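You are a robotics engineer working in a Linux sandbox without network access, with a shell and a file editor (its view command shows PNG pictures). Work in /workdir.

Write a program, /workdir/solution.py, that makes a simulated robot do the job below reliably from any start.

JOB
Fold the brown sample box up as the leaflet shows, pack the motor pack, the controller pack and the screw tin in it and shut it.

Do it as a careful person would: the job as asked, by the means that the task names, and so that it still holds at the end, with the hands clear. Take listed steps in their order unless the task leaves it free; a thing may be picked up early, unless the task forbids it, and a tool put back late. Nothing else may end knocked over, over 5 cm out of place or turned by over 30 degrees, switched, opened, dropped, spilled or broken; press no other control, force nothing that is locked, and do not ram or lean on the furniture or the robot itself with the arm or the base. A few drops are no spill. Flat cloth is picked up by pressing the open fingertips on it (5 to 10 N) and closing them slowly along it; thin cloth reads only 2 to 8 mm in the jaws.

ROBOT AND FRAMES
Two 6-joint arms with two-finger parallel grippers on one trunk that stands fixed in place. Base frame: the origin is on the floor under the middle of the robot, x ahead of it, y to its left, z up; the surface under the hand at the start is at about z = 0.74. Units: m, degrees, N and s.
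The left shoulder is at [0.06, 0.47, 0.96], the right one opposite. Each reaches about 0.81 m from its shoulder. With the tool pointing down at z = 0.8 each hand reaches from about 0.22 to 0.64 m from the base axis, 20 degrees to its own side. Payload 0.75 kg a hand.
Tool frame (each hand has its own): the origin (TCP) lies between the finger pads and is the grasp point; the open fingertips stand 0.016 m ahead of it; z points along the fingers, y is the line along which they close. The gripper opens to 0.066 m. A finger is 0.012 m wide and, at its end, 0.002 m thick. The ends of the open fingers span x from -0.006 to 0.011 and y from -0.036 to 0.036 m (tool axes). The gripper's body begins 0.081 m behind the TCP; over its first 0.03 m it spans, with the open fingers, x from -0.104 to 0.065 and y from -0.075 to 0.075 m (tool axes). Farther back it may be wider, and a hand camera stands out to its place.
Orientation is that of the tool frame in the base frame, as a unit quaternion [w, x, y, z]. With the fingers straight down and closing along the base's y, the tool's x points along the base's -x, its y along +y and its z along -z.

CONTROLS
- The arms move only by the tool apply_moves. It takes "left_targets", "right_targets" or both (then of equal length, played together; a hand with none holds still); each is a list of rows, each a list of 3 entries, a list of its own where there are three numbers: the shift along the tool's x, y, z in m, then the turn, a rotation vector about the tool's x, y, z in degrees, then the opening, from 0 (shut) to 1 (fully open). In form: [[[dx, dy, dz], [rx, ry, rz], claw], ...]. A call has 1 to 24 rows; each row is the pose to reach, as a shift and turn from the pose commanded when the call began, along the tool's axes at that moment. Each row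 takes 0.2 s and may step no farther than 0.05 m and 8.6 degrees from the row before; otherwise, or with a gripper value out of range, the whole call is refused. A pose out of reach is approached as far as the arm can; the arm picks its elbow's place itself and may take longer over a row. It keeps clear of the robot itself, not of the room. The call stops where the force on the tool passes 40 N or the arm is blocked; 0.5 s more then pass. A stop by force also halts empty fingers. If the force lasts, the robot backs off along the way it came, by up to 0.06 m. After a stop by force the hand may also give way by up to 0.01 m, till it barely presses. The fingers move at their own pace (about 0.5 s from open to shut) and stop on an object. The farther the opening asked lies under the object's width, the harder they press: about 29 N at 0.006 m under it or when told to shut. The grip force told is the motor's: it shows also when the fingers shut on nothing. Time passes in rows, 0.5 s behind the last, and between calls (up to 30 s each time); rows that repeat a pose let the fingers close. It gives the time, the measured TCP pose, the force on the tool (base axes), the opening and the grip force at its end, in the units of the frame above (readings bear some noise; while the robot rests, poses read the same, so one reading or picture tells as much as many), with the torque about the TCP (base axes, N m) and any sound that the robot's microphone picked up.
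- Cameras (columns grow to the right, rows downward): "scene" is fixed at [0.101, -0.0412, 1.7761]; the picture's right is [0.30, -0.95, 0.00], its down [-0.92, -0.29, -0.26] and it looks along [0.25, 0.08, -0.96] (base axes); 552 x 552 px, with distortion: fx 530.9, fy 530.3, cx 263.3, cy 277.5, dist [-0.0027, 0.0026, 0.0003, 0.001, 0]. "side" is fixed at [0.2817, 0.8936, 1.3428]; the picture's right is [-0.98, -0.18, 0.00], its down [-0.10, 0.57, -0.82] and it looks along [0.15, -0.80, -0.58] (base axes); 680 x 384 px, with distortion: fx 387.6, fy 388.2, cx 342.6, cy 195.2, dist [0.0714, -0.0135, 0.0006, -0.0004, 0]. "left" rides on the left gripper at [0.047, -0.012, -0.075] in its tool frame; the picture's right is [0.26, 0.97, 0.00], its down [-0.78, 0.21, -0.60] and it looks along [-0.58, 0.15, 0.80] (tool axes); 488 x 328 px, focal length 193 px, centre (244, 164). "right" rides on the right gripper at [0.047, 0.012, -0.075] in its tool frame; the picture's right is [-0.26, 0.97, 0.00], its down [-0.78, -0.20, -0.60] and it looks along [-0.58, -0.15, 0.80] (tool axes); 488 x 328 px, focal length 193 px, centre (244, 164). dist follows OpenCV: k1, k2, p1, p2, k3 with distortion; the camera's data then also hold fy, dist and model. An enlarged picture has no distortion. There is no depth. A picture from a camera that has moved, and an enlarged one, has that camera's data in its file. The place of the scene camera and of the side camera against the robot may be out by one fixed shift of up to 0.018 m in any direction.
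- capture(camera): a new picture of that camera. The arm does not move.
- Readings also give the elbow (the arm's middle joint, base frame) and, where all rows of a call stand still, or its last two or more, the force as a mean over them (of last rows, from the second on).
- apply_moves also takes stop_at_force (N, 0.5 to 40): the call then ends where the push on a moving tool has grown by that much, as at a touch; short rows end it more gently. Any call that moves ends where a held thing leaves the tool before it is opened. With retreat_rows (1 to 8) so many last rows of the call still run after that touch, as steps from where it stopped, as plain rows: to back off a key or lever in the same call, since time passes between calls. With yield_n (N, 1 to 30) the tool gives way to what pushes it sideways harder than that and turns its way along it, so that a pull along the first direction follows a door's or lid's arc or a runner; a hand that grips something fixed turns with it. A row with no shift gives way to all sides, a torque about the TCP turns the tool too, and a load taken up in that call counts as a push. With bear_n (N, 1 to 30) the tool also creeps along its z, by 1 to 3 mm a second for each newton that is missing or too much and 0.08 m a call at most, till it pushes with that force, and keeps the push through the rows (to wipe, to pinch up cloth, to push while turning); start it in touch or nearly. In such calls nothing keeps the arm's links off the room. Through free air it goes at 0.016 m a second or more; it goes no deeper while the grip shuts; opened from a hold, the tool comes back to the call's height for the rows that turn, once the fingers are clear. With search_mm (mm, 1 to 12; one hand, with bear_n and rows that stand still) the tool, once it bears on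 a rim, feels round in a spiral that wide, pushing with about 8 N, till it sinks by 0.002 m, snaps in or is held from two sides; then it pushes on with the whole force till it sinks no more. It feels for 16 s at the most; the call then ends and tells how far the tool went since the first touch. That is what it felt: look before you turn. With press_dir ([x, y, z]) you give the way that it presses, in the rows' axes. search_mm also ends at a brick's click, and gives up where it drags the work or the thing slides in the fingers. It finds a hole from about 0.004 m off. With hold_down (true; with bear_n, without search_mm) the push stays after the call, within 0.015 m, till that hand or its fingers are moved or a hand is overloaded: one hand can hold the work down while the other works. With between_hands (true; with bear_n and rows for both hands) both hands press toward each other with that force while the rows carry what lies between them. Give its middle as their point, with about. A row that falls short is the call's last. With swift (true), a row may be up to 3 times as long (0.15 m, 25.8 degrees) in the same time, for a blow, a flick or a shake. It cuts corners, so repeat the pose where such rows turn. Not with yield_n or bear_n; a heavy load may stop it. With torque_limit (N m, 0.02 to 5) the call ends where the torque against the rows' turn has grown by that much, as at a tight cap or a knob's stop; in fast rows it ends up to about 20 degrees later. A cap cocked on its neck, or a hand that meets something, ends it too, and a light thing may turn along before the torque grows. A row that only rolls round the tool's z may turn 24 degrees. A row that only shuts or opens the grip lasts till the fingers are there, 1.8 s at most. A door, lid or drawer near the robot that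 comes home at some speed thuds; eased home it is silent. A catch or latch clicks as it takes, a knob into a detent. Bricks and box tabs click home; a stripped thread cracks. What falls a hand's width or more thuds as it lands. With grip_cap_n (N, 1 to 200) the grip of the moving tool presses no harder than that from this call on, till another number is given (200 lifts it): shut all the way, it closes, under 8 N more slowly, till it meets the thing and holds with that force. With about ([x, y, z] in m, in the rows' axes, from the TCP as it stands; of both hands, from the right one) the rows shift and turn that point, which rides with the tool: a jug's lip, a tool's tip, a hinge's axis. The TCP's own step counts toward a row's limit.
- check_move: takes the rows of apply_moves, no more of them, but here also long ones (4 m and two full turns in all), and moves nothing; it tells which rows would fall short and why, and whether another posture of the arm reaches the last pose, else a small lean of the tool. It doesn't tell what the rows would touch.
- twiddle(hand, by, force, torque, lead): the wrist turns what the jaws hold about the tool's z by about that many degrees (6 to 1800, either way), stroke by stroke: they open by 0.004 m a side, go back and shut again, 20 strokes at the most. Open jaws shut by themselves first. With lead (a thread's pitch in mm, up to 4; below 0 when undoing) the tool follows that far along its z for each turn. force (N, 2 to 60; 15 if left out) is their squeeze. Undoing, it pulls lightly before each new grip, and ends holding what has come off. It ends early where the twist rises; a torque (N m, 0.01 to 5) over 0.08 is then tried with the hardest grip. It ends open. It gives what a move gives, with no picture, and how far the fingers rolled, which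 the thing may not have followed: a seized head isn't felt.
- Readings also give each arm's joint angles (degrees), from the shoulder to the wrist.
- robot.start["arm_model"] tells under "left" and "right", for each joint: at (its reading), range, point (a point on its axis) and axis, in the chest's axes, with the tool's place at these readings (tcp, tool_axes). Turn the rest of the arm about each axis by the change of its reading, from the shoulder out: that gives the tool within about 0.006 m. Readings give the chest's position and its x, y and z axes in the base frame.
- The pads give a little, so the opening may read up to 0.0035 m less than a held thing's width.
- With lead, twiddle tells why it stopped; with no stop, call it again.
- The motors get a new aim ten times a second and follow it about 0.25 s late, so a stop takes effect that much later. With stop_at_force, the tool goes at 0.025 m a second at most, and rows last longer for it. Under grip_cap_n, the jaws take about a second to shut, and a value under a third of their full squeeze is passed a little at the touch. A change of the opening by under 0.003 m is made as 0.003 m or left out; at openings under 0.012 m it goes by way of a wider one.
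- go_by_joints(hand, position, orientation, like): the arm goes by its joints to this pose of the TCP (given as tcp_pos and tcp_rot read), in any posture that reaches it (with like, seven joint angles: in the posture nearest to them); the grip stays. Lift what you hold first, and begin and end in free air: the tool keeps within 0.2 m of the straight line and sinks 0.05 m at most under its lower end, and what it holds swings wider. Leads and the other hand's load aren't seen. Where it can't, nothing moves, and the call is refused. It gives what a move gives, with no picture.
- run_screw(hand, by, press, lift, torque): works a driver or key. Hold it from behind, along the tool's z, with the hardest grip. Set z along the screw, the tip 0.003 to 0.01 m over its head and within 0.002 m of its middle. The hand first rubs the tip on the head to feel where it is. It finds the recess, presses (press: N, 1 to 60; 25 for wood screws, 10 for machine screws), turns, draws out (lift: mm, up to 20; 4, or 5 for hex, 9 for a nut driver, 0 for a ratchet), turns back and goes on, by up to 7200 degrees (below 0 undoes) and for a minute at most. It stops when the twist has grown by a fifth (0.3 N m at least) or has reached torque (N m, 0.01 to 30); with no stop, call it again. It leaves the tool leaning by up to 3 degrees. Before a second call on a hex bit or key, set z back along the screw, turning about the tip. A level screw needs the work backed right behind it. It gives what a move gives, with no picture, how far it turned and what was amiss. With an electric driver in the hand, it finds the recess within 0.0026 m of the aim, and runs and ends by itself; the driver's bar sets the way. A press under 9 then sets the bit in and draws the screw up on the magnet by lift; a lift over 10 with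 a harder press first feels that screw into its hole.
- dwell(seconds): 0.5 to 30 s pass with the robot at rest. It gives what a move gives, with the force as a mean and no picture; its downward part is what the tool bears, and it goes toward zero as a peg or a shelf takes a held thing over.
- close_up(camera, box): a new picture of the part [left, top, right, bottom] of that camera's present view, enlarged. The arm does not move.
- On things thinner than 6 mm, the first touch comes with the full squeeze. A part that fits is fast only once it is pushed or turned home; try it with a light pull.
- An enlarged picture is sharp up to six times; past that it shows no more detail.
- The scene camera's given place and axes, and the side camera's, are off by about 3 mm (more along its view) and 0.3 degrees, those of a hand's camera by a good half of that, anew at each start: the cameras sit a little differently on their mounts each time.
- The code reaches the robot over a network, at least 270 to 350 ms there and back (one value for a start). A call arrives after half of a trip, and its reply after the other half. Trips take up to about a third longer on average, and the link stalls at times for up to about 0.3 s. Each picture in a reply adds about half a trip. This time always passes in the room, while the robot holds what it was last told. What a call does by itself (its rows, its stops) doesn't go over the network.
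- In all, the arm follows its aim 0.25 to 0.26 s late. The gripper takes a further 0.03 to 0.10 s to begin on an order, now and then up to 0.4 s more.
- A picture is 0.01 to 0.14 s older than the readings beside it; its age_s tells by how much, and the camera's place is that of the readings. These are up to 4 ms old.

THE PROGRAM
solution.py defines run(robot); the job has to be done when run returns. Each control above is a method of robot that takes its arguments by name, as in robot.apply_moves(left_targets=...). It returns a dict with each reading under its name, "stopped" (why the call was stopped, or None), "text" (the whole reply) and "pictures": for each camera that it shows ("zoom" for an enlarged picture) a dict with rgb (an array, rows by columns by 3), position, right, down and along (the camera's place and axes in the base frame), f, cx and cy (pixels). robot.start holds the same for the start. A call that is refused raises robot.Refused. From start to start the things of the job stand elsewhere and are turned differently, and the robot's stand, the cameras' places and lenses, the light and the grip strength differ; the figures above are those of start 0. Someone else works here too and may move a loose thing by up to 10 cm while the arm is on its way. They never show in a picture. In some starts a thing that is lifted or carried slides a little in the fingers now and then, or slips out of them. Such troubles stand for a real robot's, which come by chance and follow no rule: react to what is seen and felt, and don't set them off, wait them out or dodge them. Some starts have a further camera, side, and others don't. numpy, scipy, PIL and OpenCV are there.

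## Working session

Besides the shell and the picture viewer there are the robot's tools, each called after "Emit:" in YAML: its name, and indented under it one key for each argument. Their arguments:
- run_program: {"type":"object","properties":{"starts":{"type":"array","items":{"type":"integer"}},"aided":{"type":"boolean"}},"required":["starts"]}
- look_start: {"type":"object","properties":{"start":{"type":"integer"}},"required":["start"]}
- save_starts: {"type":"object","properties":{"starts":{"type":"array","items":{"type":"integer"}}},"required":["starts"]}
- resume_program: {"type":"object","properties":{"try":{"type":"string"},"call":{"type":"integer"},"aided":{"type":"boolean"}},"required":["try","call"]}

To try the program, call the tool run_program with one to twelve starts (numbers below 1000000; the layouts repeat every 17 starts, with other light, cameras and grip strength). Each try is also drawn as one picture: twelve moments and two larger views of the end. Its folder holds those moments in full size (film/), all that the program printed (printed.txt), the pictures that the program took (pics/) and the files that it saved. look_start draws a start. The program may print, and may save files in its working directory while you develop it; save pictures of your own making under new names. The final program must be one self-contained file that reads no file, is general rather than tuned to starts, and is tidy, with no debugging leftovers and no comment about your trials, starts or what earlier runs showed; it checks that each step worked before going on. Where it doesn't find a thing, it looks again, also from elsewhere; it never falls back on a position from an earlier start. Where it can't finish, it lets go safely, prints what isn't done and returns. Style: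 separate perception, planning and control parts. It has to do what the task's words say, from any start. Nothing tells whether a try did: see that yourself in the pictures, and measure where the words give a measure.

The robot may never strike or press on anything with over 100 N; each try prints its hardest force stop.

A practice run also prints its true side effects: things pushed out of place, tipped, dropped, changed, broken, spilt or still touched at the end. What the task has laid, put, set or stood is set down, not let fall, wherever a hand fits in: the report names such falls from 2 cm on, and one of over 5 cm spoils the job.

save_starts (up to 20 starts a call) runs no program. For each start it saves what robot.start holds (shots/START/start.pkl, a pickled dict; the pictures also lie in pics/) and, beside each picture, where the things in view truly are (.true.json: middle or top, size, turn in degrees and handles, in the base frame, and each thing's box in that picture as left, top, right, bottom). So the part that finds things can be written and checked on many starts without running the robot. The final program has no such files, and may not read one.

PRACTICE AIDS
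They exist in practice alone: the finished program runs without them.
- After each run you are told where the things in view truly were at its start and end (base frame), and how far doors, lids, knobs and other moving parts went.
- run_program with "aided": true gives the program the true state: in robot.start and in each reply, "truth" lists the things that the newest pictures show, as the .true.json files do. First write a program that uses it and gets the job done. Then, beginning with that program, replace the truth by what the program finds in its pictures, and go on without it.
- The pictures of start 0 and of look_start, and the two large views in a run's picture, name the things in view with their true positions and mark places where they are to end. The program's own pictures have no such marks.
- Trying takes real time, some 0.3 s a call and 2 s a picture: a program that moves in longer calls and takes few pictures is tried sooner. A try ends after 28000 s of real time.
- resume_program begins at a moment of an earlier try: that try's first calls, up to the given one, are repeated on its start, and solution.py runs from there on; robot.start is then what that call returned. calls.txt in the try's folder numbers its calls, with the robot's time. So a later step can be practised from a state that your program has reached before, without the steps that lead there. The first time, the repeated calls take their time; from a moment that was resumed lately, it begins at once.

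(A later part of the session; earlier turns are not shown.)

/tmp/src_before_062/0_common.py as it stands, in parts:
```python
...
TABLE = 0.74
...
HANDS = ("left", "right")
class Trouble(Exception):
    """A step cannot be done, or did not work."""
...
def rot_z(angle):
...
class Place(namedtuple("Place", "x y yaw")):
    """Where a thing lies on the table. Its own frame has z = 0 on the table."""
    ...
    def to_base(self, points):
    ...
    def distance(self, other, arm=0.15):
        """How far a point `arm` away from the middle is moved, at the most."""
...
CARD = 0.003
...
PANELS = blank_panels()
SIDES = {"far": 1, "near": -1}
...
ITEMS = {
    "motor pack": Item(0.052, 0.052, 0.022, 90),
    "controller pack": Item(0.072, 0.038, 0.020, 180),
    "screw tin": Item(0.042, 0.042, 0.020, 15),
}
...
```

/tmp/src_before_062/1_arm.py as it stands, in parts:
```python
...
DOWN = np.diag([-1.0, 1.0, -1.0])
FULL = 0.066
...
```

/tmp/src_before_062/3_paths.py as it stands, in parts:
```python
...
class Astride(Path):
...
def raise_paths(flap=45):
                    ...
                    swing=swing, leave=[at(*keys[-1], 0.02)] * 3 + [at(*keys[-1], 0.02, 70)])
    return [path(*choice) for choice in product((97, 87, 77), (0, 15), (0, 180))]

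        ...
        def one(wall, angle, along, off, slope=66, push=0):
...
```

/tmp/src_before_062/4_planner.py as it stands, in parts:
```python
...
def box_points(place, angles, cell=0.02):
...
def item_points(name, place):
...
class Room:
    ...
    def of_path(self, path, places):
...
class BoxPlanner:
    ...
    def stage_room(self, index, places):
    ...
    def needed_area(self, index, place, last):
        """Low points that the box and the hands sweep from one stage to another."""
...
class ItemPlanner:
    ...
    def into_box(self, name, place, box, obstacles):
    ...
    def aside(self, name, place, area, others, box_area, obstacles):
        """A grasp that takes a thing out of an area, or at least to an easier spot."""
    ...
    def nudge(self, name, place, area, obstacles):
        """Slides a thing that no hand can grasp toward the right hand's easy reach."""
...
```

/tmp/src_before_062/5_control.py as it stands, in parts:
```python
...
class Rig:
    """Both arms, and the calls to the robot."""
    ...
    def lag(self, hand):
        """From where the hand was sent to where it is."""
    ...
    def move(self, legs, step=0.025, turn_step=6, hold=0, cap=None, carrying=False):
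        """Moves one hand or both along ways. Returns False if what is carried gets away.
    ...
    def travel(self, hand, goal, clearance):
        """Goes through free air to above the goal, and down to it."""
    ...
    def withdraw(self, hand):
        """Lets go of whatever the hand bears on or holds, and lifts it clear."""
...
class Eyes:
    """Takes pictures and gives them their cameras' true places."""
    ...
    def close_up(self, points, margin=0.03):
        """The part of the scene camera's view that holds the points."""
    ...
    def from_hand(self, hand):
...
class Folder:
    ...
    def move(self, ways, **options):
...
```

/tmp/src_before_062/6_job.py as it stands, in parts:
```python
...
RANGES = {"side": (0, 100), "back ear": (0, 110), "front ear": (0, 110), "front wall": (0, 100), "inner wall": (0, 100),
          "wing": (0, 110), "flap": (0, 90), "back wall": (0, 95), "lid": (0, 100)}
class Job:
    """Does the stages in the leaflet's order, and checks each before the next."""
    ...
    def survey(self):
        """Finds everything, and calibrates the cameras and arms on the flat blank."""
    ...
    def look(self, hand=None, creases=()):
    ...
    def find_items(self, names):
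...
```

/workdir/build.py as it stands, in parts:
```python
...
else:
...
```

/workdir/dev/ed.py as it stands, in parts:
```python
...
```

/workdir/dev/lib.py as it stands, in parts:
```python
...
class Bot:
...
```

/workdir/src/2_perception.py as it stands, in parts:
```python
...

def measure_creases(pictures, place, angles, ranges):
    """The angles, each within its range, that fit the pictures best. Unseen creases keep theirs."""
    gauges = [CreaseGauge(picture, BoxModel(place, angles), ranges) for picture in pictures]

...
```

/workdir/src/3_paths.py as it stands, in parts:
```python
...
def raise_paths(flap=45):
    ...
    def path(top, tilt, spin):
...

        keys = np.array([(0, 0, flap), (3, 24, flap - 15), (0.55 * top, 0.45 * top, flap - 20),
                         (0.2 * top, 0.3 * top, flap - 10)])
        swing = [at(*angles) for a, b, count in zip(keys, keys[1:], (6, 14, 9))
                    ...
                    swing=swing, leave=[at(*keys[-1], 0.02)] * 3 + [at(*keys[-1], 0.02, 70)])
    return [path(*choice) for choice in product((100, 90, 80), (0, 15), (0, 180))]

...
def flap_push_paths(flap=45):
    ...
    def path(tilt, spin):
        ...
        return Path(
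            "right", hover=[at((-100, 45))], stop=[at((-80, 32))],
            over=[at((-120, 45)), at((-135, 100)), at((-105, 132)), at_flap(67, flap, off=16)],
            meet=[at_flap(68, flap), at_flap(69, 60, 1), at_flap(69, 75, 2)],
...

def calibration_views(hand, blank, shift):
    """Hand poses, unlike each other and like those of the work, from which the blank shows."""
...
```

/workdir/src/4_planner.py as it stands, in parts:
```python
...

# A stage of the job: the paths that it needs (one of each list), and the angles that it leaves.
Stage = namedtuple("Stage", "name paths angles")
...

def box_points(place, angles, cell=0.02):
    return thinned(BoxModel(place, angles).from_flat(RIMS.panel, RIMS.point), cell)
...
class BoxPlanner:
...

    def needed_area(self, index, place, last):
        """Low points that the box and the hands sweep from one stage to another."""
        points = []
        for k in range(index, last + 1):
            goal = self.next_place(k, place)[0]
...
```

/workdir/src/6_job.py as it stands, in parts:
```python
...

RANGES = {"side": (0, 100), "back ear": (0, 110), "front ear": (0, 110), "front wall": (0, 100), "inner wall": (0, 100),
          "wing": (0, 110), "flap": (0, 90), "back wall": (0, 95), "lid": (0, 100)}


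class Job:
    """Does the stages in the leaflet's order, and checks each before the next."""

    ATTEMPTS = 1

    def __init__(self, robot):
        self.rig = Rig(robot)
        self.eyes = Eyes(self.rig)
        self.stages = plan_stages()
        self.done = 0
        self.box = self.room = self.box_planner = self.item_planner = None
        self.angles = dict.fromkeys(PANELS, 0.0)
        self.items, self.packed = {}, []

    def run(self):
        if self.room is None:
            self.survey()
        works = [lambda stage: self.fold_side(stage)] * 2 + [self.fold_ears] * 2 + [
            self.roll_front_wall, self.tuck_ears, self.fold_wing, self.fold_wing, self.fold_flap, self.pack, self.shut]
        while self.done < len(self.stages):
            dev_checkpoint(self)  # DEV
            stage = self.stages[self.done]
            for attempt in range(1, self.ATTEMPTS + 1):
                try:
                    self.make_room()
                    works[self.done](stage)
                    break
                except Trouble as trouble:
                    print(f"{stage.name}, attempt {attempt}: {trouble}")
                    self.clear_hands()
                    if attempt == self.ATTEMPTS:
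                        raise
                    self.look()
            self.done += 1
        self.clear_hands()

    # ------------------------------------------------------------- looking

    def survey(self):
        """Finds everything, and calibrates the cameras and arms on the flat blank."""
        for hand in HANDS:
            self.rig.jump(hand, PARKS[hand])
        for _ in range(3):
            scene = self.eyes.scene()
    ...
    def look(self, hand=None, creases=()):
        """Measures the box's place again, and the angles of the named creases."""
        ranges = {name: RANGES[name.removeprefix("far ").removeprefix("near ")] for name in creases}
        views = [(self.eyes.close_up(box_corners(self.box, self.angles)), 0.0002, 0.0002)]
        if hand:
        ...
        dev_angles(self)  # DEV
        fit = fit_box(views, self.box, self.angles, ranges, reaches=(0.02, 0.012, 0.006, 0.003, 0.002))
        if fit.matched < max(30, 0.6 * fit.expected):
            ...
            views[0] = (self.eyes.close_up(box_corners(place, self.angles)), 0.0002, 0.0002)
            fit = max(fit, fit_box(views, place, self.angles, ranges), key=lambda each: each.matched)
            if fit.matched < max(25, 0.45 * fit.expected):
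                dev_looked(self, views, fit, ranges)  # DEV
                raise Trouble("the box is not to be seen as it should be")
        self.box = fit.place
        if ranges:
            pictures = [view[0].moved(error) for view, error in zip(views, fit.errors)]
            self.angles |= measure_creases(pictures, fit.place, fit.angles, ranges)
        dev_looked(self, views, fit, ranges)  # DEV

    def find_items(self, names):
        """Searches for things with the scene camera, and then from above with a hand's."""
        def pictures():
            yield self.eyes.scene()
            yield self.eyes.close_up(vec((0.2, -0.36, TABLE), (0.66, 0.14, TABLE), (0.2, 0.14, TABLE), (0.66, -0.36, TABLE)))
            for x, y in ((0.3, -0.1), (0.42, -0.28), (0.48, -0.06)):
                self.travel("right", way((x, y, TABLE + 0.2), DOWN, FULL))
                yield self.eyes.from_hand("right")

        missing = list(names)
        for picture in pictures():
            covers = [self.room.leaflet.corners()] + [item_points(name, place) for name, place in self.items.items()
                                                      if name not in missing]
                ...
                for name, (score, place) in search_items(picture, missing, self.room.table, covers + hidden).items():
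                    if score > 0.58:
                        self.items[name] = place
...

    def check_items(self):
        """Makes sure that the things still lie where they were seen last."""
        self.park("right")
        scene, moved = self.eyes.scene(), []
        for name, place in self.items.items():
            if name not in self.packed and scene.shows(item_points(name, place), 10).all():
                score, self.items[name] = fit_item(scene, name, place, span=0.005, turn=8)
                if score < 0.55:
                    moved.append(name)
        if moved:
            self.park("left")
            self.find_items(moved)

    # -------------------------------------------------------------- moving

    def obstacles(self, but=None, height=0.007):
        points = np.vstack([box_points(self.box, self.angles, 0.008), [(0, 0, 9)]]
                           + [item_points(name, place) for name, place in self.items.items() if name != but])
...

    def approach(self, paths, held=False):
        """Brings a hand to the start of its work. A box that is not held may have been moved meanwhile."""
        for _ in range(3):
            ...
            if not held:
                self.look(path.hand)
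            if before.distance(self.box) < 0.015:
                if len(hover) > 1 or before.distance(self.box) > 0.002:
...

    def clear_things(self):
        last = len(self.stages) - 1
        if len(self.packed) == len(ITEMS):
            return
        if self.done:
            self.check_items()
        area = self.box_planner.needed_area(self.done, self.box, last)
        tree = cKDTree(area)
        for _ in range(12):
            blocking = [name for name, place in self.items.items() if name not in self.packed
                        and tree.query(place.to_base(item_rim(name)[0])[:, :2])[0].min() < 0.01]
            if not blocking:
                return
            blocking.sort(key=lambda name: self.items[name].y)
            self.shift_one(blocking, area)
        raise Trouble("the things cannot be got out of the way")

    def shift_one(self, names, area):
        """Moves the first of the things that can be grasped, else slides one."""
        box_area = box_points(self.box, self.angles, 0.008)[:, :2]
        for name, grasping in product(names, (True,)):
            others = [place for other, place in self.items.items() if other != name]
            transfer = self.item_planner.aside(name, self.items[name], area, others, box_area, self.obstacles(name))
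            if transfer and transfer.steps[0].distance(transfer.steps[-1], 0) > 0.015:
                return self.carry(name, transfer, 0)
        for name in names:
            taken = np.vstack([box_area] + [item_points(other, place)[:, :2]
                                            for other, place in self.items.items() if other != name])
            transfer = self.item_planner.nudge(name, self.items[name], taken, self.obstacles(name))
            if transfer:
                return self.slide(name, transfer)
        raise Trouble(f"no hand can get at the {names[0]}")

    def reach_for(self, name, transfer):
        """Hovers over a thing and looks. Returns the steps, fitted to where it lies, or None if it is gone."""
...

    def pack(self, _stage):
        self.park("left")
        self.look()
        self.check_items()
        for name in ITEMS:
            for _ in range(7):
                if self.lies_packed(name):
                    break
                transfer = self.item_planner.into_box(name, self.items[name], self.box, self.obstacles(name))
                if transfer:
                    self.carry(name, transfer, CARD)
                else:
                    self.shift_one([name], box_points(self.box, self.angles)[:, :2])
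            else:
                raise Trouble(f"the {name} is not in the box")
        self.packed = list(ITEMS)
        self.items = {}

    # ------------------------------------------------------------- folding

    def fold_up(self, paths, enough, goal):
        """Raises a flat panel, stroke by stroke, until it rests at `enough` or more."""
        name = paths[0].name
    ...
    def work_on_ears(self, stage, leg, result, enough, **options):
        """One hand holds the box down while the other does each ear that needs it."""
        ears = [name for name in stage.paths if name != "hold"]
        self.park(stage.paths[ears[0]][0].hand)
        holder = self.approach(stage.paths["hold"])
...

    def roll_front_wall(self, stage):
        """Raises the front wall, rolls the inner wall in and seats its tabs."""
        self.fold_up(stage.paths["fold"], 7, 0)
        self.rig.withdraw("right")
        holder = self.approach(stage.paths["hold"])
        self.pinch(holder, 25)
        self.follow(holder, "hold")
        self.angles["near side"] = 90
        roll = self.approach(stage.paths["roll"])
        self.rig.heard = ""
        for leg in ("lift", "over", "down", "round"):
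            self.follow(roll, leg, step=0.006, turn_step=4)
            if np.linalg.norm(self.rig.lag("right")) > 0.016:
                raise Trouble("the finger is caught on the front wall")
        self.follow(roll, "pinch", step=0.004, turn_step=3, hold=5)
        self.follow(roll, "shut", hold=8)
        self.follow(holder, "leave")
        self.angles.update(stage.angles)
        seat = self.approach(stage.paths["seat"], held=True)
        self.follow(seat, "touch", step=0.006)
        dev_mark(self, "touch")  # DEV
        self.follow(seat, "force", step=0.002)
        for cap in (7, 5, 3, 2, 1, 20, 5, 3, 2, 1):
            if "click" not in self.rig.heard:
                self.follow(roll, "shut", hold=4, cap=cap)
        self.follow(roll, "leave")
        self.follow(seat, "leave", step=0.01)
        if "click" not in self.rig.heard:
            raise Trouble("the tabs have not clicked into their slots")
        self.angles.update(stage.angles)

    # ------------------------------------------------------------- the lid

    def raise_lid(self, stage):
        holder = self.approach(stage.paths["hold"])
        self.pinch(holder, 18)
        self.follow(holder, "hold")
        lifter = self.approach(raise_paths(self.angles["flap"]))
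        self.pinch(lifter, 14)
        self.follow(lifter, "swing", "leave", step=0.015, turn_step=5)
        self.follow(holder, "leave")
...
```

```bash
cd /workdir; cat > /tmp/e2.py <<'EOF'
import sys; sys.path.insert(0,'dev')
from ed import *
between(J,'\nRANGES =','    # ------------------------------------------------------------- looking','''class Job:
    """Does the stages in the leaflet's order, and checks each before the next."""

    ATTEMPTS = 4

    def __init__(self, robot):
        self.rig = Rig(robot)
        self.eyes = Eyes(self.rig)
        self.stages = plan_stages()
        self.done = 0
        self.box = self.room = self.box_planner = self.item_planner = None
        self.angles = dict.fromkeys(PANELS, 0.0)
        self.items, self.packed = {}, False

    def run(self):
        if self.room is None:  # DEV
            self.survey()  # DEV
        if False:  # DEV
            pass  # DEV
        works = (self.fold_side, self.fold_side, self.fold_ears, self.fold_ears, self.roll_front_wall, self.tuck_ears,
                 self.fold_wing, self.fold_wing, self.fold_flap, self.pack, self.shut)
        while self.done < len(self.stages):
            dev_checkpoint(self)  # DEV
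            self.do_stage(self.stages[self.done], works[self.done])
            self.done += 1

    def do_stage(self, stage, work):
        """After a failure the hands go clear, and the work starts again from what is seen then."""
        for attempt in range(1, self.ATTEMPTS + 1):
            try:
                if attempt > 1:
                    self.clear_hands()
                    self.look(creases=stage.creases)
                if attempt == 1 or self.box_planner.stage_room(self.done, np.array([self.box]))[0] < 6:
                    self.make_room()
                return work(stage)
            except Trouble as trouble:
                print(f"{stage.name}, attempt {attempt}: {trouble}")
        raise Trouble(f"{self.ATTEMPTS} attempts have failed")

''')
sub(J,'''        if self.room is None:  # DEV
            self.survey()  # DEV
        if False:  # DEV
            pass  # DEV
''','')
sub(J,'''        ranges = {name: RANGES[name.removeprefix("far ").removeprefix("near ")] for name in creases}
''','')
sub(J,'fit = fit_box(views, self.box, self.angles, ranges, reaches','fit = fit_box(views, self.box, self.angles, creases, reaches')
sub(J,'fit_box(views, place, self.angles, ranges)','fit_box(views, place, self.angles, creases)')
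sub(J,'dev_looked(self, views, fit, ranges)','dev_looked(self, views, fit, creases)',0)
sub(J,'        if ranges:\n','        if creases:\n')
sub(J,'measure_creases(pictures, fit.place, fit.angles, ranges)','measure_creases(pictures, fit.place, fit.angles, creases)')
sub(P,'''def measure_creases(pictures, place, angles, ranges):
    """The angles, each within its range, that fit the pictures best. Unseen creases keep theirs."""
''','''MOST_BENT = {"side": 100, "back ear": 110, "front ear": 110, "front wall": 100, "inner wall": 100,
             "wing": 110, "flap": 92, "back wall": 95, "lid": 100}


def measure_creases(pictures, place, angles, creases):
    """The angles of one or two creases that fit the pictures best. Unseen creases keep theirs."""
    ranges = {name: (0, MOST_BENT[name.removeprefix("far ").removeprefix("near ")]) for name in creases}
''')
between(J,'    def find_items','        missing = list(names)','''    def find_items(self, names):
        """Searches for things with the scene camera, and then from above with the hands'."""
        def pictures():
            yield self.eyes.scene()
            yield self.eyes.close_up(np.array(list(product((0.2, 0.66), (-0.36, 0.14), [TABLE]))))
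            for hand, view in search_views():
                if self.room.of_path(Path(hand, view=[view]), [(0, 0, 0)])[0] > 0:
                    self.park(HANDS[hand == "left"])
                    self.travel(hand, placed(Place(0, 0, 0), [view])[0])
                    yield self.eyes.from_hand(hand)

''')
sub(J,'if score > 0.58:','if score > 0.6:')
between(J,'    def check_items','    # -------------------------------------------------------------- moving','''    def check_items(self):
        """Makes sure that the things still lie where they were seen last."""
        self.park("right")
        scene, moved = self.eyes.scene(), []
        for name, place in self.items.items():
            if scene.shows(item_points(name, place), 10).all():
                score, seen = fit_item(scene, name, place, CARD * self.lies_packed(name), span=0.005, turn=8)
                dev_note("check", name, score)  # DEV
                if score > 0.5:
                    self.items[name] = seen
                else:
                    moved.append(name)
        if moved:
            self.park("left")
            self.find_items(moved)

''')
sub(J,'''    def approach(self, paths, held=False):
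''','''    def approach(self, paths, held=False, creases=()):
''')
sub(J,'                self.look(path.hand)\n            if before','                self.look(path.hand, creases)\n            if before')
between(J,'    def clear_things','    def reach_for','''    def clear_things(self):
        if self.packed:
            return
        if self.done:
            self.check_items()
        area = self.box_planner.needed_area(self.done, self.box)
        tree = cKDTree(area)
        for _ in range(12):
            blocking = [name for name, place in self.items.items()
                        if tree.query(place.to_base(item_rim(name)[0])[:, :2])[0].min() < 0.01
                        and not (self.stages[self.done].name == "packing" and self.lies_packed(name))]
            if not blocking:
                return
            blocking.sort(key=lambda name: self.items[name].y)
            self.shift_one(blocking, area)
        raise Trouble("the things cannot be got out of the way")

    def shift_one(self, names, area):
        """Moves the first of the things that can be grasped, else slides one."""
        box_area = box_points(self.box, self.angles, 0.008)[:, :2]
        for name in names:
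            others = [place for other, place in self.items.items() if other != name]
            transfer = self.item_planner.aside(name, self.items[name], area, others, box_area, self.obstacles(name))
            if transfer and transfer.steps[0].distance(transfer.steps[-1], 0) > 0.015:
                return self.carry(name, transfer, 0)
        for name in names:
            taken = np.vstack([box_area] + [item_points(other, place)[:, :2]
                                            for other, place in self.items.items() if other != name])
            transfer = self.item_planner.nudge(name, self.items[name], taken, self.obstacles(name))
            if transfer:
                return self.slide(name, transfer)
        raise Trouble(f"no hand can get at the {names[0]}")

''')
sub(PL,'''    def needed_area(self, index, place, last):
        """Low points that the box and the hands sweep from one stage to another."""
        points = []
        for k in range(index, last + 1):''','''    def needed_area(self, index, place):
        """Low points that the box and the hands sweep from a stage on."""
        points = []
        for k in range(index, len(self.stages)):''')
between(J,'    def pack(','    # ------------------------------------------------------------- folding','''    def pack(self, _stage):
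        self.park("left")
        self.look()
        self.check_items()
        for _ in range(14):
            loose = [name for name in ITEMS if not self.lies_packed(name)]
            if loose:
                name = loose[0]
                transfer = self.item_planner.into_box(name, self.items[name], self.box, self.obstacles(name))
                if transfer:
                    self.carry(name, transfer, CARD)
                else:
                    self.shift_one([name], box_points(self.box, self.angles)[:, :2])
                continue
            self.check_items()
            self.look()
            if all(map(self.lies_packed, ITEMS)):
                self.packed, self.items = True, {}
                return
        raise Trouble("not all the things are in the box")

''')
between(J,'    def roll_front_wall',None,'''    def roll_front_wall(self, stage):
        """Raises the front wall, rolls the inner wall in and seats its tabs."""
        if self.angles["front wall"] < 8:
            self.fold_up(stage.paths["fold"], 7, 0)
            self.rig.withdraw("right")
        holder = self.approach(stage.paths["hold"])
        self.pinch(holder, 25)
        self.follow(holder, "hold")
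        self.angles["near side"] = 90
        roll = self.approach(roll_paths(self.angles["front wall"], self.angles["wall top"] + self.angles["inner wall"]))
        self.angles.update({"front wall": 50, "wall top": 20, "inner wall": 70})
        self.rig.heard = ""
        for leg in ("lift", "over", "down", "round"):
            self.follow(roll, leg, step=0.006, turn_step=4)
            if np.linalg.norm(self.rig.lag("right")) > 0.016:
                raise Trouble("the finger is caught on the front wall")
        self.follow(roll, "pinch", step=0.004, turn_step=3, hold=5)
        self.follow(roll, "shut", hold=8)
        self.follow(holder, "leave")
        self.seat_tabs(stage, roll)
        self.angles.update(stage.angles)
        self.look("right", ["front wall"])
        if self.angles["front wall"] < 76:
            self.angles.update({"wall top": 20, "inner wall": 70})
            raise Trouble("the front wall has come undone")

    def seat_tabs(self, stage, pincher):
        """One hand bears on the double wall while the other eases its pinch, until the tabs click."""
        seat = self.approach(stage.paths["seat"], held=True)
        self.follow(seat, "touch", step=0.006)
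        self.follow(seat, "press", step=0.002)
        for cap in (7, 5, 3, 2, 1, 20, 5, 3, 2, 1):
            if "click" not in self.rig.heard:
                self.follow(pincher, "shut", hold=4, cap=cap)
                dev_fresh(self, "wall top", "inner wall")  # DEV
        self.follow(pincher, "leave")
        self.follow(seat, "leave", step=0.01)
        if "click" not in self.rig.heard:
            raise Trouble("the tabs have not clicked into their slots")

    # ------------------------------------------------------------- the lid

    def lid_is_ajar(self):
        return self.angles["back wall"] + self.angles["lid"] > 20

    def raise_lid(self, stage):
        holder = self.approach(stage.paths["hold"])
        self.pinch(holder, 18)
        self.follow(holder, "hold")
        lifter = self.approach(raise_paths(self.angles["flap"]))
        self.pinch(lifter, 14)
        self.follow(lifter, "swing", "leave", step=0.015, turn_step=5)
        self.follow(holder, "leave")
        self.angles.update({"back wall": 18, "lid": 17})
        self.park("left")
        dev_fresh(self, "back wall", "lid", "flap")  # DEV

    def shut(self, stage):
        """The left hand pushes the lid over; the right backs the tray and then guides the flap in."""
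        if not self.lid_is_ajar():
            self.raise_lid(stage)
        guide = self.approach(flap_push_paths(self.angles["flap"]), creases=stage.creases)
        if not self.lid_is_ajar():
            raise Trouble("the lid has not come up")
        self.follow(guide, "stop", step=0.008)
        pusher = self.approach(lid_push_paths(self.angles["back wall"], self.angles["lid"]), held=True)

        def both(left, right):
            legs = {"left": pusher.legs.get(left), "right": guide.legs.get(right)}
            self.rig.move({hand: placed(self.box, ways) for hand, ways in legs.items() if ways}, step=0.008, turn_step=4)
            dev_fresh(self, "back wall", "lid", "flap", "near wing")  # DEV

        for legs in (("up", None), ("wall", "back"), ("wings", "firm"), ("slack", "stop"), (None, "over")):
            both(*legs)
        self.angles.update({"back wall": 90, "lid": 69})
        self.look("right", ["lid"])
        if self.angles["lid"] < 58:
            raise Trouble("the lid has not come over")
        for legs in (("meet", "meet"), ("bend", "bend"), ("enter", "enter"), ("lower", "lower"),
                     (None, "top"), ("home", "home"), ("leave", None), (None, "leave")):
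            both(*legs)
        self.angles.update(stage.angles)
        self.park("left")
        self.look("right", ["lid", "flap"])
        self.look("right", ["back wall"])  # DEV
        if self.angles["lid"] < 85 or self.angles["flap"] < 65:
            raise Trouble("the lid is not down with its flap inside")


def run(robot):
    job = Job(robot)
    job = dev_start(job, robot)  # DEV
    try:
        if job.room is None:  # DEV
            job.survey()  # DEV
        job.run()
    except Trouble as trouble:
        print(f"Stopped: {trouble}. Not done: {', '.join(stage.name for stage in job.stages[job.done:])}.")
    else:
        print("The box is folded, packed and shut.")
    if job.room is not None:
        job.clear_hands()
    dev_end(job)  # DEV
''')
sub(J,'''        if job.room is None:  # DEV
            job.survey()  # DEV
''','')
sub(J,'''    def run(self):
''','''    def run(self):
        self.survey()
''')
sub(J,'''on the flat blank."""
        for hand in HANDS:
''','''on the flat blank."""
        if self.room: return  # DEV
        for hand in HANDS:
''')
sub(PA,'''            "right", hover=[at((-100, 45))], stop=[at((-80, 32))],
''','''            "right", hover=[at((-100, 45))], stop=[at((-80, 32))], firm=[at((-80, 32), push=(0, 4, 0))],
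            back=[at((-80, 32), push=(0, force, 0)) for force in np.linspace(1, 3, 8)],
''')
sub(PA,'def calibration_views','''def search_views():
    """Hand poses from which the table shows where the scene camera's view may be barred."""
    return [(hand, way((x, y, 0.2), DOWN @ rot_z(spin), FULL)) for hand, x, y, spin in (
        ("right", 0.3, -0.2, -90), ("right", 0.32, -0.14, 90), ("right", 0.42, -0.28, 0), ("right", 0.46, -0.1, 0),
        ("right", 0.28, -0.06, -90), ("left", 0.3, 0.22, 90), ("left", 0.44, 0.14, 0))]


def calibration_views''')
# stages name their creases
between(PL,'# A stage of the job','def box_points','''# A stage of the job: the paths that it needs (one of each list), the angles that it leaves,
# and the creases to measure when it has gone wrong.
Stage = namedtuple("Stage", "name paths angles creases")


def plan_stages():
    def fold(name, along, length, roll, angle):
        return Stage(name, {"fold": astride_paths("left", name, along, length, roll)}, {name: angle}, [name])

    def ears(name, hold, end, paths, angle):
        names = [f"{side} {end} ear" for side in SIDES]
        return Stage(name, {"hold": hold, **dict(zip(names, paths))}, dict.fromkeys(names, angle), names)

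    return [
        fold("far side", 0.02, 0.0493, 44, 75),
        fold("near side", -0.02, 0.0493, 44, 75),
        ears("back ears", hold_paths("right", -0.11), "back", [ear_paths("left", x, 1) for x in SIDES.values()], 75),
        ears("front ears", hold_paths("left", 0.15), "front", [ear_paths("right", x, -1) for x in SIDES.values()], 75),
        Stage("front wall", {"fold": astride_paths("right", "inner wall", 0, 0.046, 40),
                             "hold": [side_grip_path("left", -1, 0.03, 25, spin, 10) for spin in (90, -90)],
                             "roll": roll_paths(), "seat": seat_paths()},
              {"front wall": 89, "wall top": 86, "inner wall": 94, "far side": 90, "near side": 90,
               "far front ear": 90, "near front ear": 90}, ["front wall", "inner wall"]),
        ears("ears tucked", top_press_paths(), "back", [tuck_paths(x) for x in SIDES.values()], 88),
        fold("near wing", -0.013, 0.0395, 44, 93),
        fold("far wing", 0.013, 0.0395, 44, 93),
        fold("flap", 0, 0.0406, 35, 45),
        Stage("packing", {name: slot_paths(name) for name in ITEMS}, {}, []),
        Stage("lid", {"hold": front_grip_paths(), "raise": raise_paths(), "push": lid_push_paths(),
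                      "guide": flap_push_paths()}, {"back wall": 90, "lid": 90, "flap": 90}, ["back wall", "lid"]),
    ]


''')
sub(J,'''        ears = [name for name in stage.paths if name != "hold"]
''','''        ears = stage.creases
''')
EOF
python3 /tmp/e2.py; python3 build.py; cat dev/load.py; python3 dev/t_plan.py
```

```text
2672 lines
import glob,json,pickle,numpy as np,sys,types
from PIL import Image
np.set_printoptions(precision=4,suppress=True,linewidth=200)
def src(upto=9,dev=False):
    m=types.ModuleType('S'); sys.modules['S']=m
    for f in sorted(glob.glob('/workdir/src/[0-9]*.py')):
        if int(f.split('/')[-1][0])<=upto: exec(compile(open(f).read(),f,'exec'),m.__dict__)
    return m
def pic(f):
    c=json.load(open(f[:-4]+'.json')); c={k:(np.array(v) if isinstance(v,list) else v) for k,v in c.items()}
    c['rgb']=np.array(Image.open(f).convert('RGB')); return c
def truth(i):
    T={}
    for f in glob.glob(f'/workdir/shots/{i}/pics/*.true.json'):
        for t in json.load(open(f))['things']: T[t['name']]=t
    return T
def sheet(ims,cols,out='/workdir/v/m.png',w=None):
    import cv2
    ims=[np.dstack([i]*3) if i.ndim==2 else i for i in ims]
    if w: ims=[cv2.resize(i,(w,int(i.shape[0]*w/i.shape[1])),interpolation=cv2.INTER_AREA if w<i.shape[1] else cv2.INTER_CUBIC) for i in ims]
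    h=max(i.shape[0] for i in ims); W=max(i.shape[1] for i in ims); o=np.zeros((h*-(-len(ims)//cols),W*cols,3),np.uint8)
    for k,i in enumerate(ims): o[k//cols*h:k//cols*h+i.shape[0],k%cols*W:k%cols*W+i.shape[1]]=np.clip(i,0,255)
    Image.fromarray(o).save(out)
stages 0.176682710647583
0 leaflet [0.665 0.19  0.   ] box [ 0.382  0.159 25.   ]
    26 10 ->[ 0.38 -0.04 -5.  ]l 23 18 17 25 20 31 38 35 29 t 1.6 0.3
1 leaflet [0.655 0.158 2.5  ] box [0.325 0.171 3.   ]
    45 ->[  0.39   0.12 -10.  ]l 21 44 ->[ 0.39 -0.06  0.  ]l 34 22 20 28 31 33 26 45 t 1.5 0.3
2 leaflet [ 0.625  0.22  -9.5  ] box [  0.424   0.049 -10.   ]
    ->[  0.39   0.14 -10.  ]l 24 21 43 ->[ 0.39 -0.06  0.  ]l 34 22 20 28 31 33 26 45 t 1.4 0.3
3 leaflet [ 0.635  0.193 -8.5  ] box [0.449 0.189 6.   ]
    22 26 ->[ 0.38 -0.04  0.  ]l 25 29 18 30 18 39 41 34 54 t 1.5 0.3
4 leaflet [0.625 0.273 3.5  ] box [ 0.37   0.271 29.   ]
    46 ->[  0.38   0.26 -25.  ]l 26 ->[ 0.38 -0.04  0.  ]l 25 29 18 30 18 39 41 34 54 t 1.4 0.3
5 leaflet [ 0.538  0.23  -8.5  ] box [  0.353   0.166 -17.   ]
    17 ->[0.4  0.18 0.  ]l 22 22 ->[ 0.37 -0.04  0.  ]l 19 19 29 10 16 43 26 46 t 0.8 0.2
6 leaflet [  0.605   0.27  -16.5  ] box [ 0.338  0.165 -9.   ]
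    40 ->[  0.39   0.12 -10.  ]l 21 44 ->[ 0.39 -0.06  0.  ]l 34 22 20 28 31 33 26 45 t 1.2 0.3
7 leaflet [ 0.638  0.14  -5.5  ] box [  0.392   0.152 -21.   ]
    20 27 38 ->[ 0.39 -0.06  0.  ]l 34 22 20 28 31 33 26 45 t 1.4 0.3
8 leaflet [0.515 0.358 1.   ] box [0.352 0.165 9.   ]
    20 ->[ 0.4   0.16 10.  ]l 24 17 ->[ 0.39 -0.06  5.  ]l 22 22 22 ->[ 0.36 -0.1  -5.  ]r 15 21 25 48 34 t 0.8 0.3
9 leaflet [ 0.613  0.078 -3.5  ] box [0.343 0.16  4.   ]
    ->[0.43 0.14 4.  ]l 16 20 29 ->[  0.39  -0.04 -10.  ]l 18 13 18 17 16 33 32 42 t 1.3 0.3
10 leaflet [0.688 0.255 6.   ] box [ 0.49   0.165 12.   ]
    ->[ 0.45  0.18 12.  ]l 24 20 ->[ 0.41 -0.06 15.  ]l 20 21 18 21 ->[ 0.42 -0.02 -5.  ]r 18 19 34 15 39 t 1.1 0.3
11 leaflet [ 0.64   0.235 10.   ] box [  0.338   0.142 -15.   ]
    39 ->[  0.39   0.12 -10.  ]l 21 44 ->[ 0.39 -0.06  0.  ]l 34 22 20 28 31 33 26 45 t 1.5 0.3
12 leaflet [  0.545   0.348 -12.   ] box [  0.333   0.198 -20.   ]
    21 ->[ 0.39  0.2  -5.  ]l 19 16 ->[ 0.39 -0.06 10.  ]l 23 23 23 ->[0.38 0.06 0.  ]r 18 ->[0.37 0.   5.  ]l 22 49 20 34 t 0.8 0.3
13 leaflet [0.658 0.223 1.5  ] box [ 0.352  0.188 18.   ]
    54 ->[  0.38   0.16 -25.  ]l 26 36 ->[ 0.39 -0.06  0.  ]l 34 22 20 28 31 33 26 45 t 1.5 0.3
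14 leaflet [  0.52   0.22 -12.  ] box [ 0.365  0.207 -7.   ]
    ->[ 0.35  0.24 -7.  ]l 21 ->[ 0.39  0.2  -5.  ]l 19 18 ->[ 0.37 -0.02  5.  ]l 23 12 18 ->[  0.35   0.08 -10.  ]l 20 ->[0.35 0.02 0.  ]l 27 37 20 37 t 0.6 0.3
15 leaflet [ 0.6    0.183 -9.5  ] box [  0.349   0.119 -23.   ]
    25 ->[  0.39   0.12 -10.  ]l 21 44 ->[ 0.39 -0.06  0.  ]l 34 22 20 28 31 33 26 45 t 1.3 0.3
16 leaflet [  0.56    0.265 -12.   ] box [0.294 0.227 1.   ]
    30 ->[  0.39   0.16 -10.  ]l 21 26 ->[ 0.38 -0.04  0.  ]l 29 17 25 18 16 40 33 46 t 1.0 0.3
```

```bash
cd /workdir; python3 - <<'EOF'
import sys; sys.path.insert(0,'dev')
from ed import *
sub(J,'self.angles.update({"front wall": 50, "wall top": 20, "inner wall": 70})','self.angles.update({"near side": 78, "front wall": 50, "wall top": 20, "inner wall": 70})')
from t_plan import *
room,p,items=world(1); B=Place(.39,-.05,0)
def info(ps): return [(int(room.of_path(q,[B])[0]),int(1000*q.swept[:,2].min())) for q in ps]
for a in ((0,0),(50,95),(60,110),(35,60),(80,140),(20,50),(89,170)): print('roll',a,info(roll_paths(*a)))
for a in ((8,12),(18,17),(45,45),(88,85)): print('push',a,info(lid_push_paths(*a)))
for f in (35,45,55): print('raise',info(raise_paths(f)))
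print([int(room.of_path(Path(h,view=[v]),[(0,0,0)])[0]) for h,v in search_views()])
EOF
python3 build.py
```

```text
roll (0, 0) [(44, 0)]
roll (50, 95) [(44, 7)]
roll (60, 110) [(44, 7)]
roll (35, 60) [(44, 7)]
roll (80, 140) [(44, 7)]
roll (20, 50) [(44, 6)]
roll (89, 170) [(44, 7)]
push (8, 12) [(48, 19), (-50, 19), (18, 17), (-50, 16), (-50, 9), (-50, 8)]
push (18, 17) [(48, 19), (-50, 19), (18, 19), (-50, 19), (-50, 14), (-50, 13)]
push (45, 45) [(48, 19), (-50, 19), (18, 19), (-50, 19), (-50, 14), (-50, 13)]
push (88, 85) [(48, 19), (-50, 19), (18, 15), (-50, 14), (-50, 8), (-50, 7)]
raise [(-78, 0), (-50, 0), (-10, -1), (-50, 0), (41, 0), (-50, 0), (26, -1), (-50, 0), (67, 0), (-50, 0), (25, -1), (-50, 0)]
raise [(-141, 2), (-50, 2), (-71, 1), (-50, 4), (-19, 2), (-50, 2), (21, 1), (-50, 4), (55, 2), (-50, 2), (21, 1), (-50, 4)]
raise [(-197, 6), (-50, 6), (-126, 4), (-50, 7), (-78, 6), (-50, 6), (-8, 4), (-50, 7), (26, 6), (-50, 6), (14, 4), (-50, 7)]
[89, 66, 104, 51, 89, 89, 77]
2672 lines
```

```bash
cd /workdir; python3 - <<'EOF'
import sys; sys.path.insert(0,'dev')
from ed import *
sub(PA,'''        keys = np.array([(0, 0, flap), (3, 24, flap - 15), (0.55 * top, 0.45 * top, flap - 20),
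                         (0.2 * top, 0.3 * top, flap - 10)])''','''        keys = np.array([(0, 0, flap), (3, 24, 30), (0.55 * top, 0.45 * top, 18), (0.2 * top, 0.3 * top, flap - 10)])''')
sub(PA,'product((100, 90, 80), (0, 15), (0, 180))]','product((97, 87, 77), (0, 15), (0, 180))]')
EOF
python3 build.py
```

```text
2671 lines
```

Emit:
run_program:
  starts: [0,1,2,3,4,5,6,7,8,9,10,11]
  aided: true

```text
start 0: the program ran to its end; ended at 947 s after 442 calls; force stops 0; side effects: none; picture: runs/062_start0/film.png
truly, at the start (base frame, m): brown sample box middle [0.382, 0.159, 0.741], turned 25.0 degrees; motor pack middle [0.466, -0.169, 0.751], turned -46.0 degrees; brown sample box inside top [0.381, 0.16, 0.743], turned 25.0 degrees; controller pack middle [0.306, -0.26, 0.75], turned -6.0 degrees; screw tin middle [0.634, -0.077, 0.75], turned 50.0 degrees; brown sample box left front ear middle [0.32, 0.017, 0.741], turned to -0.0 degrees (shut 90.0, open 0.0); brown sample box left side middle [0.276, 0.11, 0.741], turned to 0.0 degrees (shut 90.0, open 0.0); brown sample box front wall middle [0.424, 0.067, 0.741], turned to -0.0 degrees (shut 90.0, open 0.0); brown sample box wall top middle [0.436, 0.041, 0.741], turned to -0.0 degrees (shut 90.0, open 0.0); brown sample box inner wall middle [0.448, 0.016, 0.741], turned to -0.0 degrees (shut 90.0, open 0.0); brown sample box left back ear middle [0.234, 0.201, 0.741], turned to 0.0 degrees (shut 90.0, open 0.0); brown sample box back wall middle [0.339, 0.25, 0.741], turned to -0.0 degrees (shut 90.0, open 0.0); brown sample box right front ear middle [0.53, 0.114, 0.741], turned to -0.0 degrees (shut 90.0, open 0.0); brown sample box right side middle [0.487, 0.207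, 0.741], turned to 0.0 degrees (shut 90.0, open 0.0); brown sample box right back ear middle [0.445, 0.299, 0.741], turned to 0.0 degrees (shut 90.0, open 0.0); brown sample box left lid wing middle [0.202, 0.296, 0.741], turned to 0.0 degrees (shut 90.0, open 0.0)
truly, at the end (base frame, m): brown sample box middle [0.376, -0.027, 0.741], turned 2.0 degrees; motor pack middle [0.337, -0.007, 0.754], turned 2.0 degrees; brown sample box inside top [0.376, -0.026, 0.743], turned 2.0 degrees; controller pack middle [0.414, -0.013, 0.753], turned -88.0 degrees; screw tin middle [0.343, -0.062, 0.753], turned 51.0 degrees
truly, parts that move: brown sample box left front ear turns from 90 (shut) to 0 (open) degrees: -0 at the start, -12 to 146.5 on the way, 89.6 at the end; brown sample box left side turns from 90 (shut) to 0 (open) degrees: 0 at the start, 0 to 140.5 on the way, 90.6 at the end; brown sample box front wall turns from 90 (shut) to 0 (open) degrees: -0 at the start, -0.3 to 90.5 on the way, 89.4 at the end; brown sample box wall top turns from 90 (shut) to 0 (open) degrees: -0 at the start, -0.1 to 93 on the way, 91 at the end; brown sample box inner wall turns from 90 (shut) to 0 (open) degrees: -0 at the start, -0 to 108.3 on the way, 88.2 at the end; brown sample box left back ear turns from 90 (shut) to 0 (open) degrees: 0 at the start, -11.9 to 172 on the way, 89.5 at the end; brown sample box back wall turns from 90 (shut) to 0 (open) degrees: -0 at the start, -1.1 to 90.6 on the way, 87.5 at the end; brown sample box right front ear turns from 90 (shut) to 0 (open) degrees: -0 at the start, -4 to 149.5 on the way, 89.6 at the end
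The box is folded, packed and shut.
END 11 FW=89 WT=91 IW=88 BW=88 lid=94 flap=86 FS=91 FFE=90 FBE=90 fw_=95 NS=91 NFE=90 NBE=90 nw_=94 clock 946 real 1839 cpu 22

start 1: the program ran to its end; ended at 682 s after 312 calls; force stops 0; side effects: none; picture: runs/062_start1/film.png
truly, at the start (base frame, m): brown sample box middle [0.325, 0.171, 0.741], turned 3.0 degrees; motor pack middle [0.288, -0.169, 0.751], turned 172.0 degrees; brown sample box inside top [0.325, 0.173, 0.743], turned 3.0 degrees; controller pack middle [0.613, -0.116, 0.75], turned 64.0 degrees; screw tin middle [0.54, 0.054, 0.75], turned -127.0 degrees; brown sample box inner wall middle [0.334, 0.015, 0.741], turned to -0.0 degrees (shut 90.0, open 0.0); brown sample box wall top middle [0.332, 0.042, 0.741], turned to -0.0 degrees (shut 90.0, open 0.0); brown sample box front wall middle [0.331, 0.07, 0.741], turned to -0.0 degrees (shut 90.0, open 0.0); brown sample box back wall middle [0.32, 0.272, 0.741], turned to -0.0 degrees (shut 90.0, open 0.0); brown sample box left front ear middle [0.215, 0.062, 0.741], turned to -0.0 degrees (shut 90.0, open 0.0); brown sample box right front ear middle [0.447, 0.075, 0.741], turned to -0.0 degrees (shut 90.0, open 0.0); brown sample box right back ear middle [0.436, 0.278, 0.741], turned to 0.0 degrees (shut 90.0, open 0.0); brown sample box right side middle [0.441, 0.177, 0.741], turned to 0.0 degrees (shut 90.0, open 0.0); brown sample box lid middle [0.314, 0.368, 0.741], turned to 0.0 degrees (shut 90.0, open 0.0); brown sample box left back ear middle [0.204, 0.265, 0.741], turned to 0.0 degrees (shut 90.0, open 0.0); brown sample box left side middle [0.209, 0.165, 0.741], turned to 0.0 degrees (shut 90.0, open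 0.0)
truly, at the end (base frame, m): brown sample box middle [0.391, -0.073, 0.742], turned -7.0 degrees; motor pack middle [0.296, -0.318, 0.751], turned 173.0 degrees; brown sample box inside top [0.391, -0.072, 0.743], turned -7.0 degrees; controller pack middle [0.613, -0.116, 0.75], turned 64.0 degrees; screw tin middle [0.54, 0.054, 0.75], turned -127.0 degrees; brown sample box wall top middle [0.378, -0.182, 0.781], turned to 54.0 degrees (shut 90.0, open 0.0); brown sample box inner wall middle [0.381, -0.16, 0.793], turned to 55.9 degrees (shut 90.0, open 0.0); brown sample box left front ear middle [0.315, -0.144, 0.77], turned to 79.0 degrees (shut 90.0, open 0.0); brown sample box front wall middle [0.38, -0.166, 0.759], turned to 46.6 degrees (shut 90.0, open 0.0)
truly, parts that move: brown sample box inner wall turns from 90 (shut) to 0 (open) degrees: -0 at the start, -0 to 98.8 on the way, 55.9 at the end; brown sample box wall top turns from 90 (shut) to 0 (open) degrees: -0 at the start, -0 to 97.4 on the way, 54 at the end; brown sample box front wall turns from 90 (shut) to 0 (open) degrees: -0 at the start, -0.1 to 90.5 on the way, 46.6 at the end; brown sample box back wall turns from 90 (shut) to 0 (open) degrees: -0 at the start, -0.2 to 1 on the way, -0 at the end; brown sample box left front ear turns from 90 (shut) to 0 (open) degrees: -0 at the start, -16 to 145.6 on the way, 79 at the end; brown sample box right front ear turns from 90 (shut) to 0 (open) degrees: -0 at the start, -6.2 to 143.9 on the way, 83.3 at the end; brown sample box right back ear turns from 90 (shut) to 0 (open) degrees: 0 at the start, -6.2 to 143.6 on the way, 74.5 at the end; brown sample box right side turns from 90 (shut) to 0 (open) degrees: 0 at the start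, 0 to 137.6 on the way, 79.1 at the end
front wall, attempt 1: the tabs have not clicked into their slots
front wall, attempt 2: the finger is caught on the front wall
front wall, attempt 3: the finger is caught on the front wall
front wall, attempt 4: the finger is caught on the front wall
Stopped: 4 attempts have failed. Not done: front wall, ears tucked, near wing, far wing, flap, packing, lid.
END 4 FW=47 WT=54 IW=56 FS=79 FFE=83 FBE=74 NS=81 NFE=79 NBE=72 nw_=1 clock 682 real 1273 cpu 18

start 2: the program ran to its end; ended at 1092 s after 527 calls; force stops 0; side effects: none; picture: runs/062_start2/film.png
truly, at the start (base frame, m): brown sample box middle [0.424, 0.049, 0.741], turned -10.0 degrees; motor pack middle [0.551, -0.141, 0.751], turned -167.0 degrees; brown sample box inside top [0.424, 0.05, 0.743], turned -10.0 degrees; controller pack middle [0.385, -0.208, 0.75], turned -7.0 degrees; screw tin middle [0.229, -0.073, 0.75], turned -1.0 degrees; brown sample box left side middle [0.31, 0.068, 0.741], turned to 0.0 degrees (shut 90.0, open 0.0); brown sample box left back ear middle [0.327, 0.168, 0.741], turned to 0.0 degrees (shut 90.0, open 0.0); brown sample box back wall middle [0.441, 0.149, 0.741], turned to -0.0 degrees (shut 90.0, open 0.0); brown sample box left front ear middle [0.293, -0.033, 0.741], turned to -0.0 degrees (shut 90.0, open 0.0); brown sample box left lid wing middle [0.354, 0.264, 0.741], turned to 0.0 degrees (shut 90.0, open 0.0); brown sample box front wall middle [0.407, -0.051, 0.741], turned to -0.0 degrees (shut 90.0, open 0.0); brown sample box lid middle [0.457, 0.243, 0.741], turned to 0.0 degrees (shut 90.0, open 0.0); brown sample box wall top middle [0.402, -0.079, 0.741], turned to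 -0.0 degrees (shut 90.0, open 0.0); brown sample box right side middle [0.539, 0.029, 0.741], turned to 0.0 degrees (shut 90.0, open 0.0); brown sample box inner wall middle [0.398, -0.106, 0.741], turned to 0.0 degrees (shut 90.0, open 0.0); brown sample box right back ear middle [0.555, 0.129, 0.741], turned to 0.0 degrees (shut 90.0, open 0.0)
truly, at the end (base frame, m): brown sample box middle [0.381, -0.067, 0.741], turned 0.0 degrees; motor pack middle [0.344, -0.047, 0.754], turned -90.0 degrees; brown sample box inside top [0.381, -0.065, 0.743], turned 0.0 degrees; controller pack middle [0.418, -0.056, 0.753], turned -89.0 degrees; screw tin middle [0.352, -0.103, 0.753], turned -77.0 degrees
truly, parts that move: brown sample box left side turns from 90 (shut) to 0 (open) degrees: 0 at the start, 0 to 139.7 on the way, 89.7 at the end; brown sample box left back ear turns from 90 (shut) to 0 (open) degrees: 0 at the start, -10.2 to 172 on the way, 88.7 at the end; brown sample box back wall turns from 90 (shut) to 0 (open) degrees: -0 at the start, -1.5 to 90.6 on the way, 75.8 at the end; brown sample box left front ear turns from 90 (shut) to 0 (open) degrees: -0 at the start, -10.2 to 145.1 on the way, 89.6 at the end; brown sample box left lid wing turns from 90 (shut) to 0 (open) degrees: 0 at the start, 0 to 157.1 on the way, 86.4 at the end; brown sample box front wall turns from 90 (shut) to 0 (open) degrees: -0 at the start, -0 to 90.5 on the way, 89.4 at the end; brown sample box lid turns from 90 (shut) to 0 (open) degrees: 0 at the start, -0.1 to 89 on the way, 58 at the end; brown sample box wall top turns from 90 (shut) to 0 (open) degrees: -0 at the start, -0.1 to 95.7 on the way, 90.6 at the end
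lid, attempt 1: the box is not to be seen as it should be
lid, attempt 2: the box is not to be seen as it should be
lid, attempt 3: the box is not to be seen as it should be
lid, attempt 4: the box is not to be seen as it should be
Stopped: 4 attempts have failed. Not done: lid.
END 10 FW=89 WT=91 IW=89 BW=76 lid=58 flap=40 FS=91 FFE=90 FBE=90 fw_=93 NS=90 NFE=90 NBE=89 nw_=86 clock 1092 real 2090 cpu 27

start 3: the program ran to its end; ended at 717 s after 322 calls; force stops 0; side effects: none; picture: runs/062_start3/film.png
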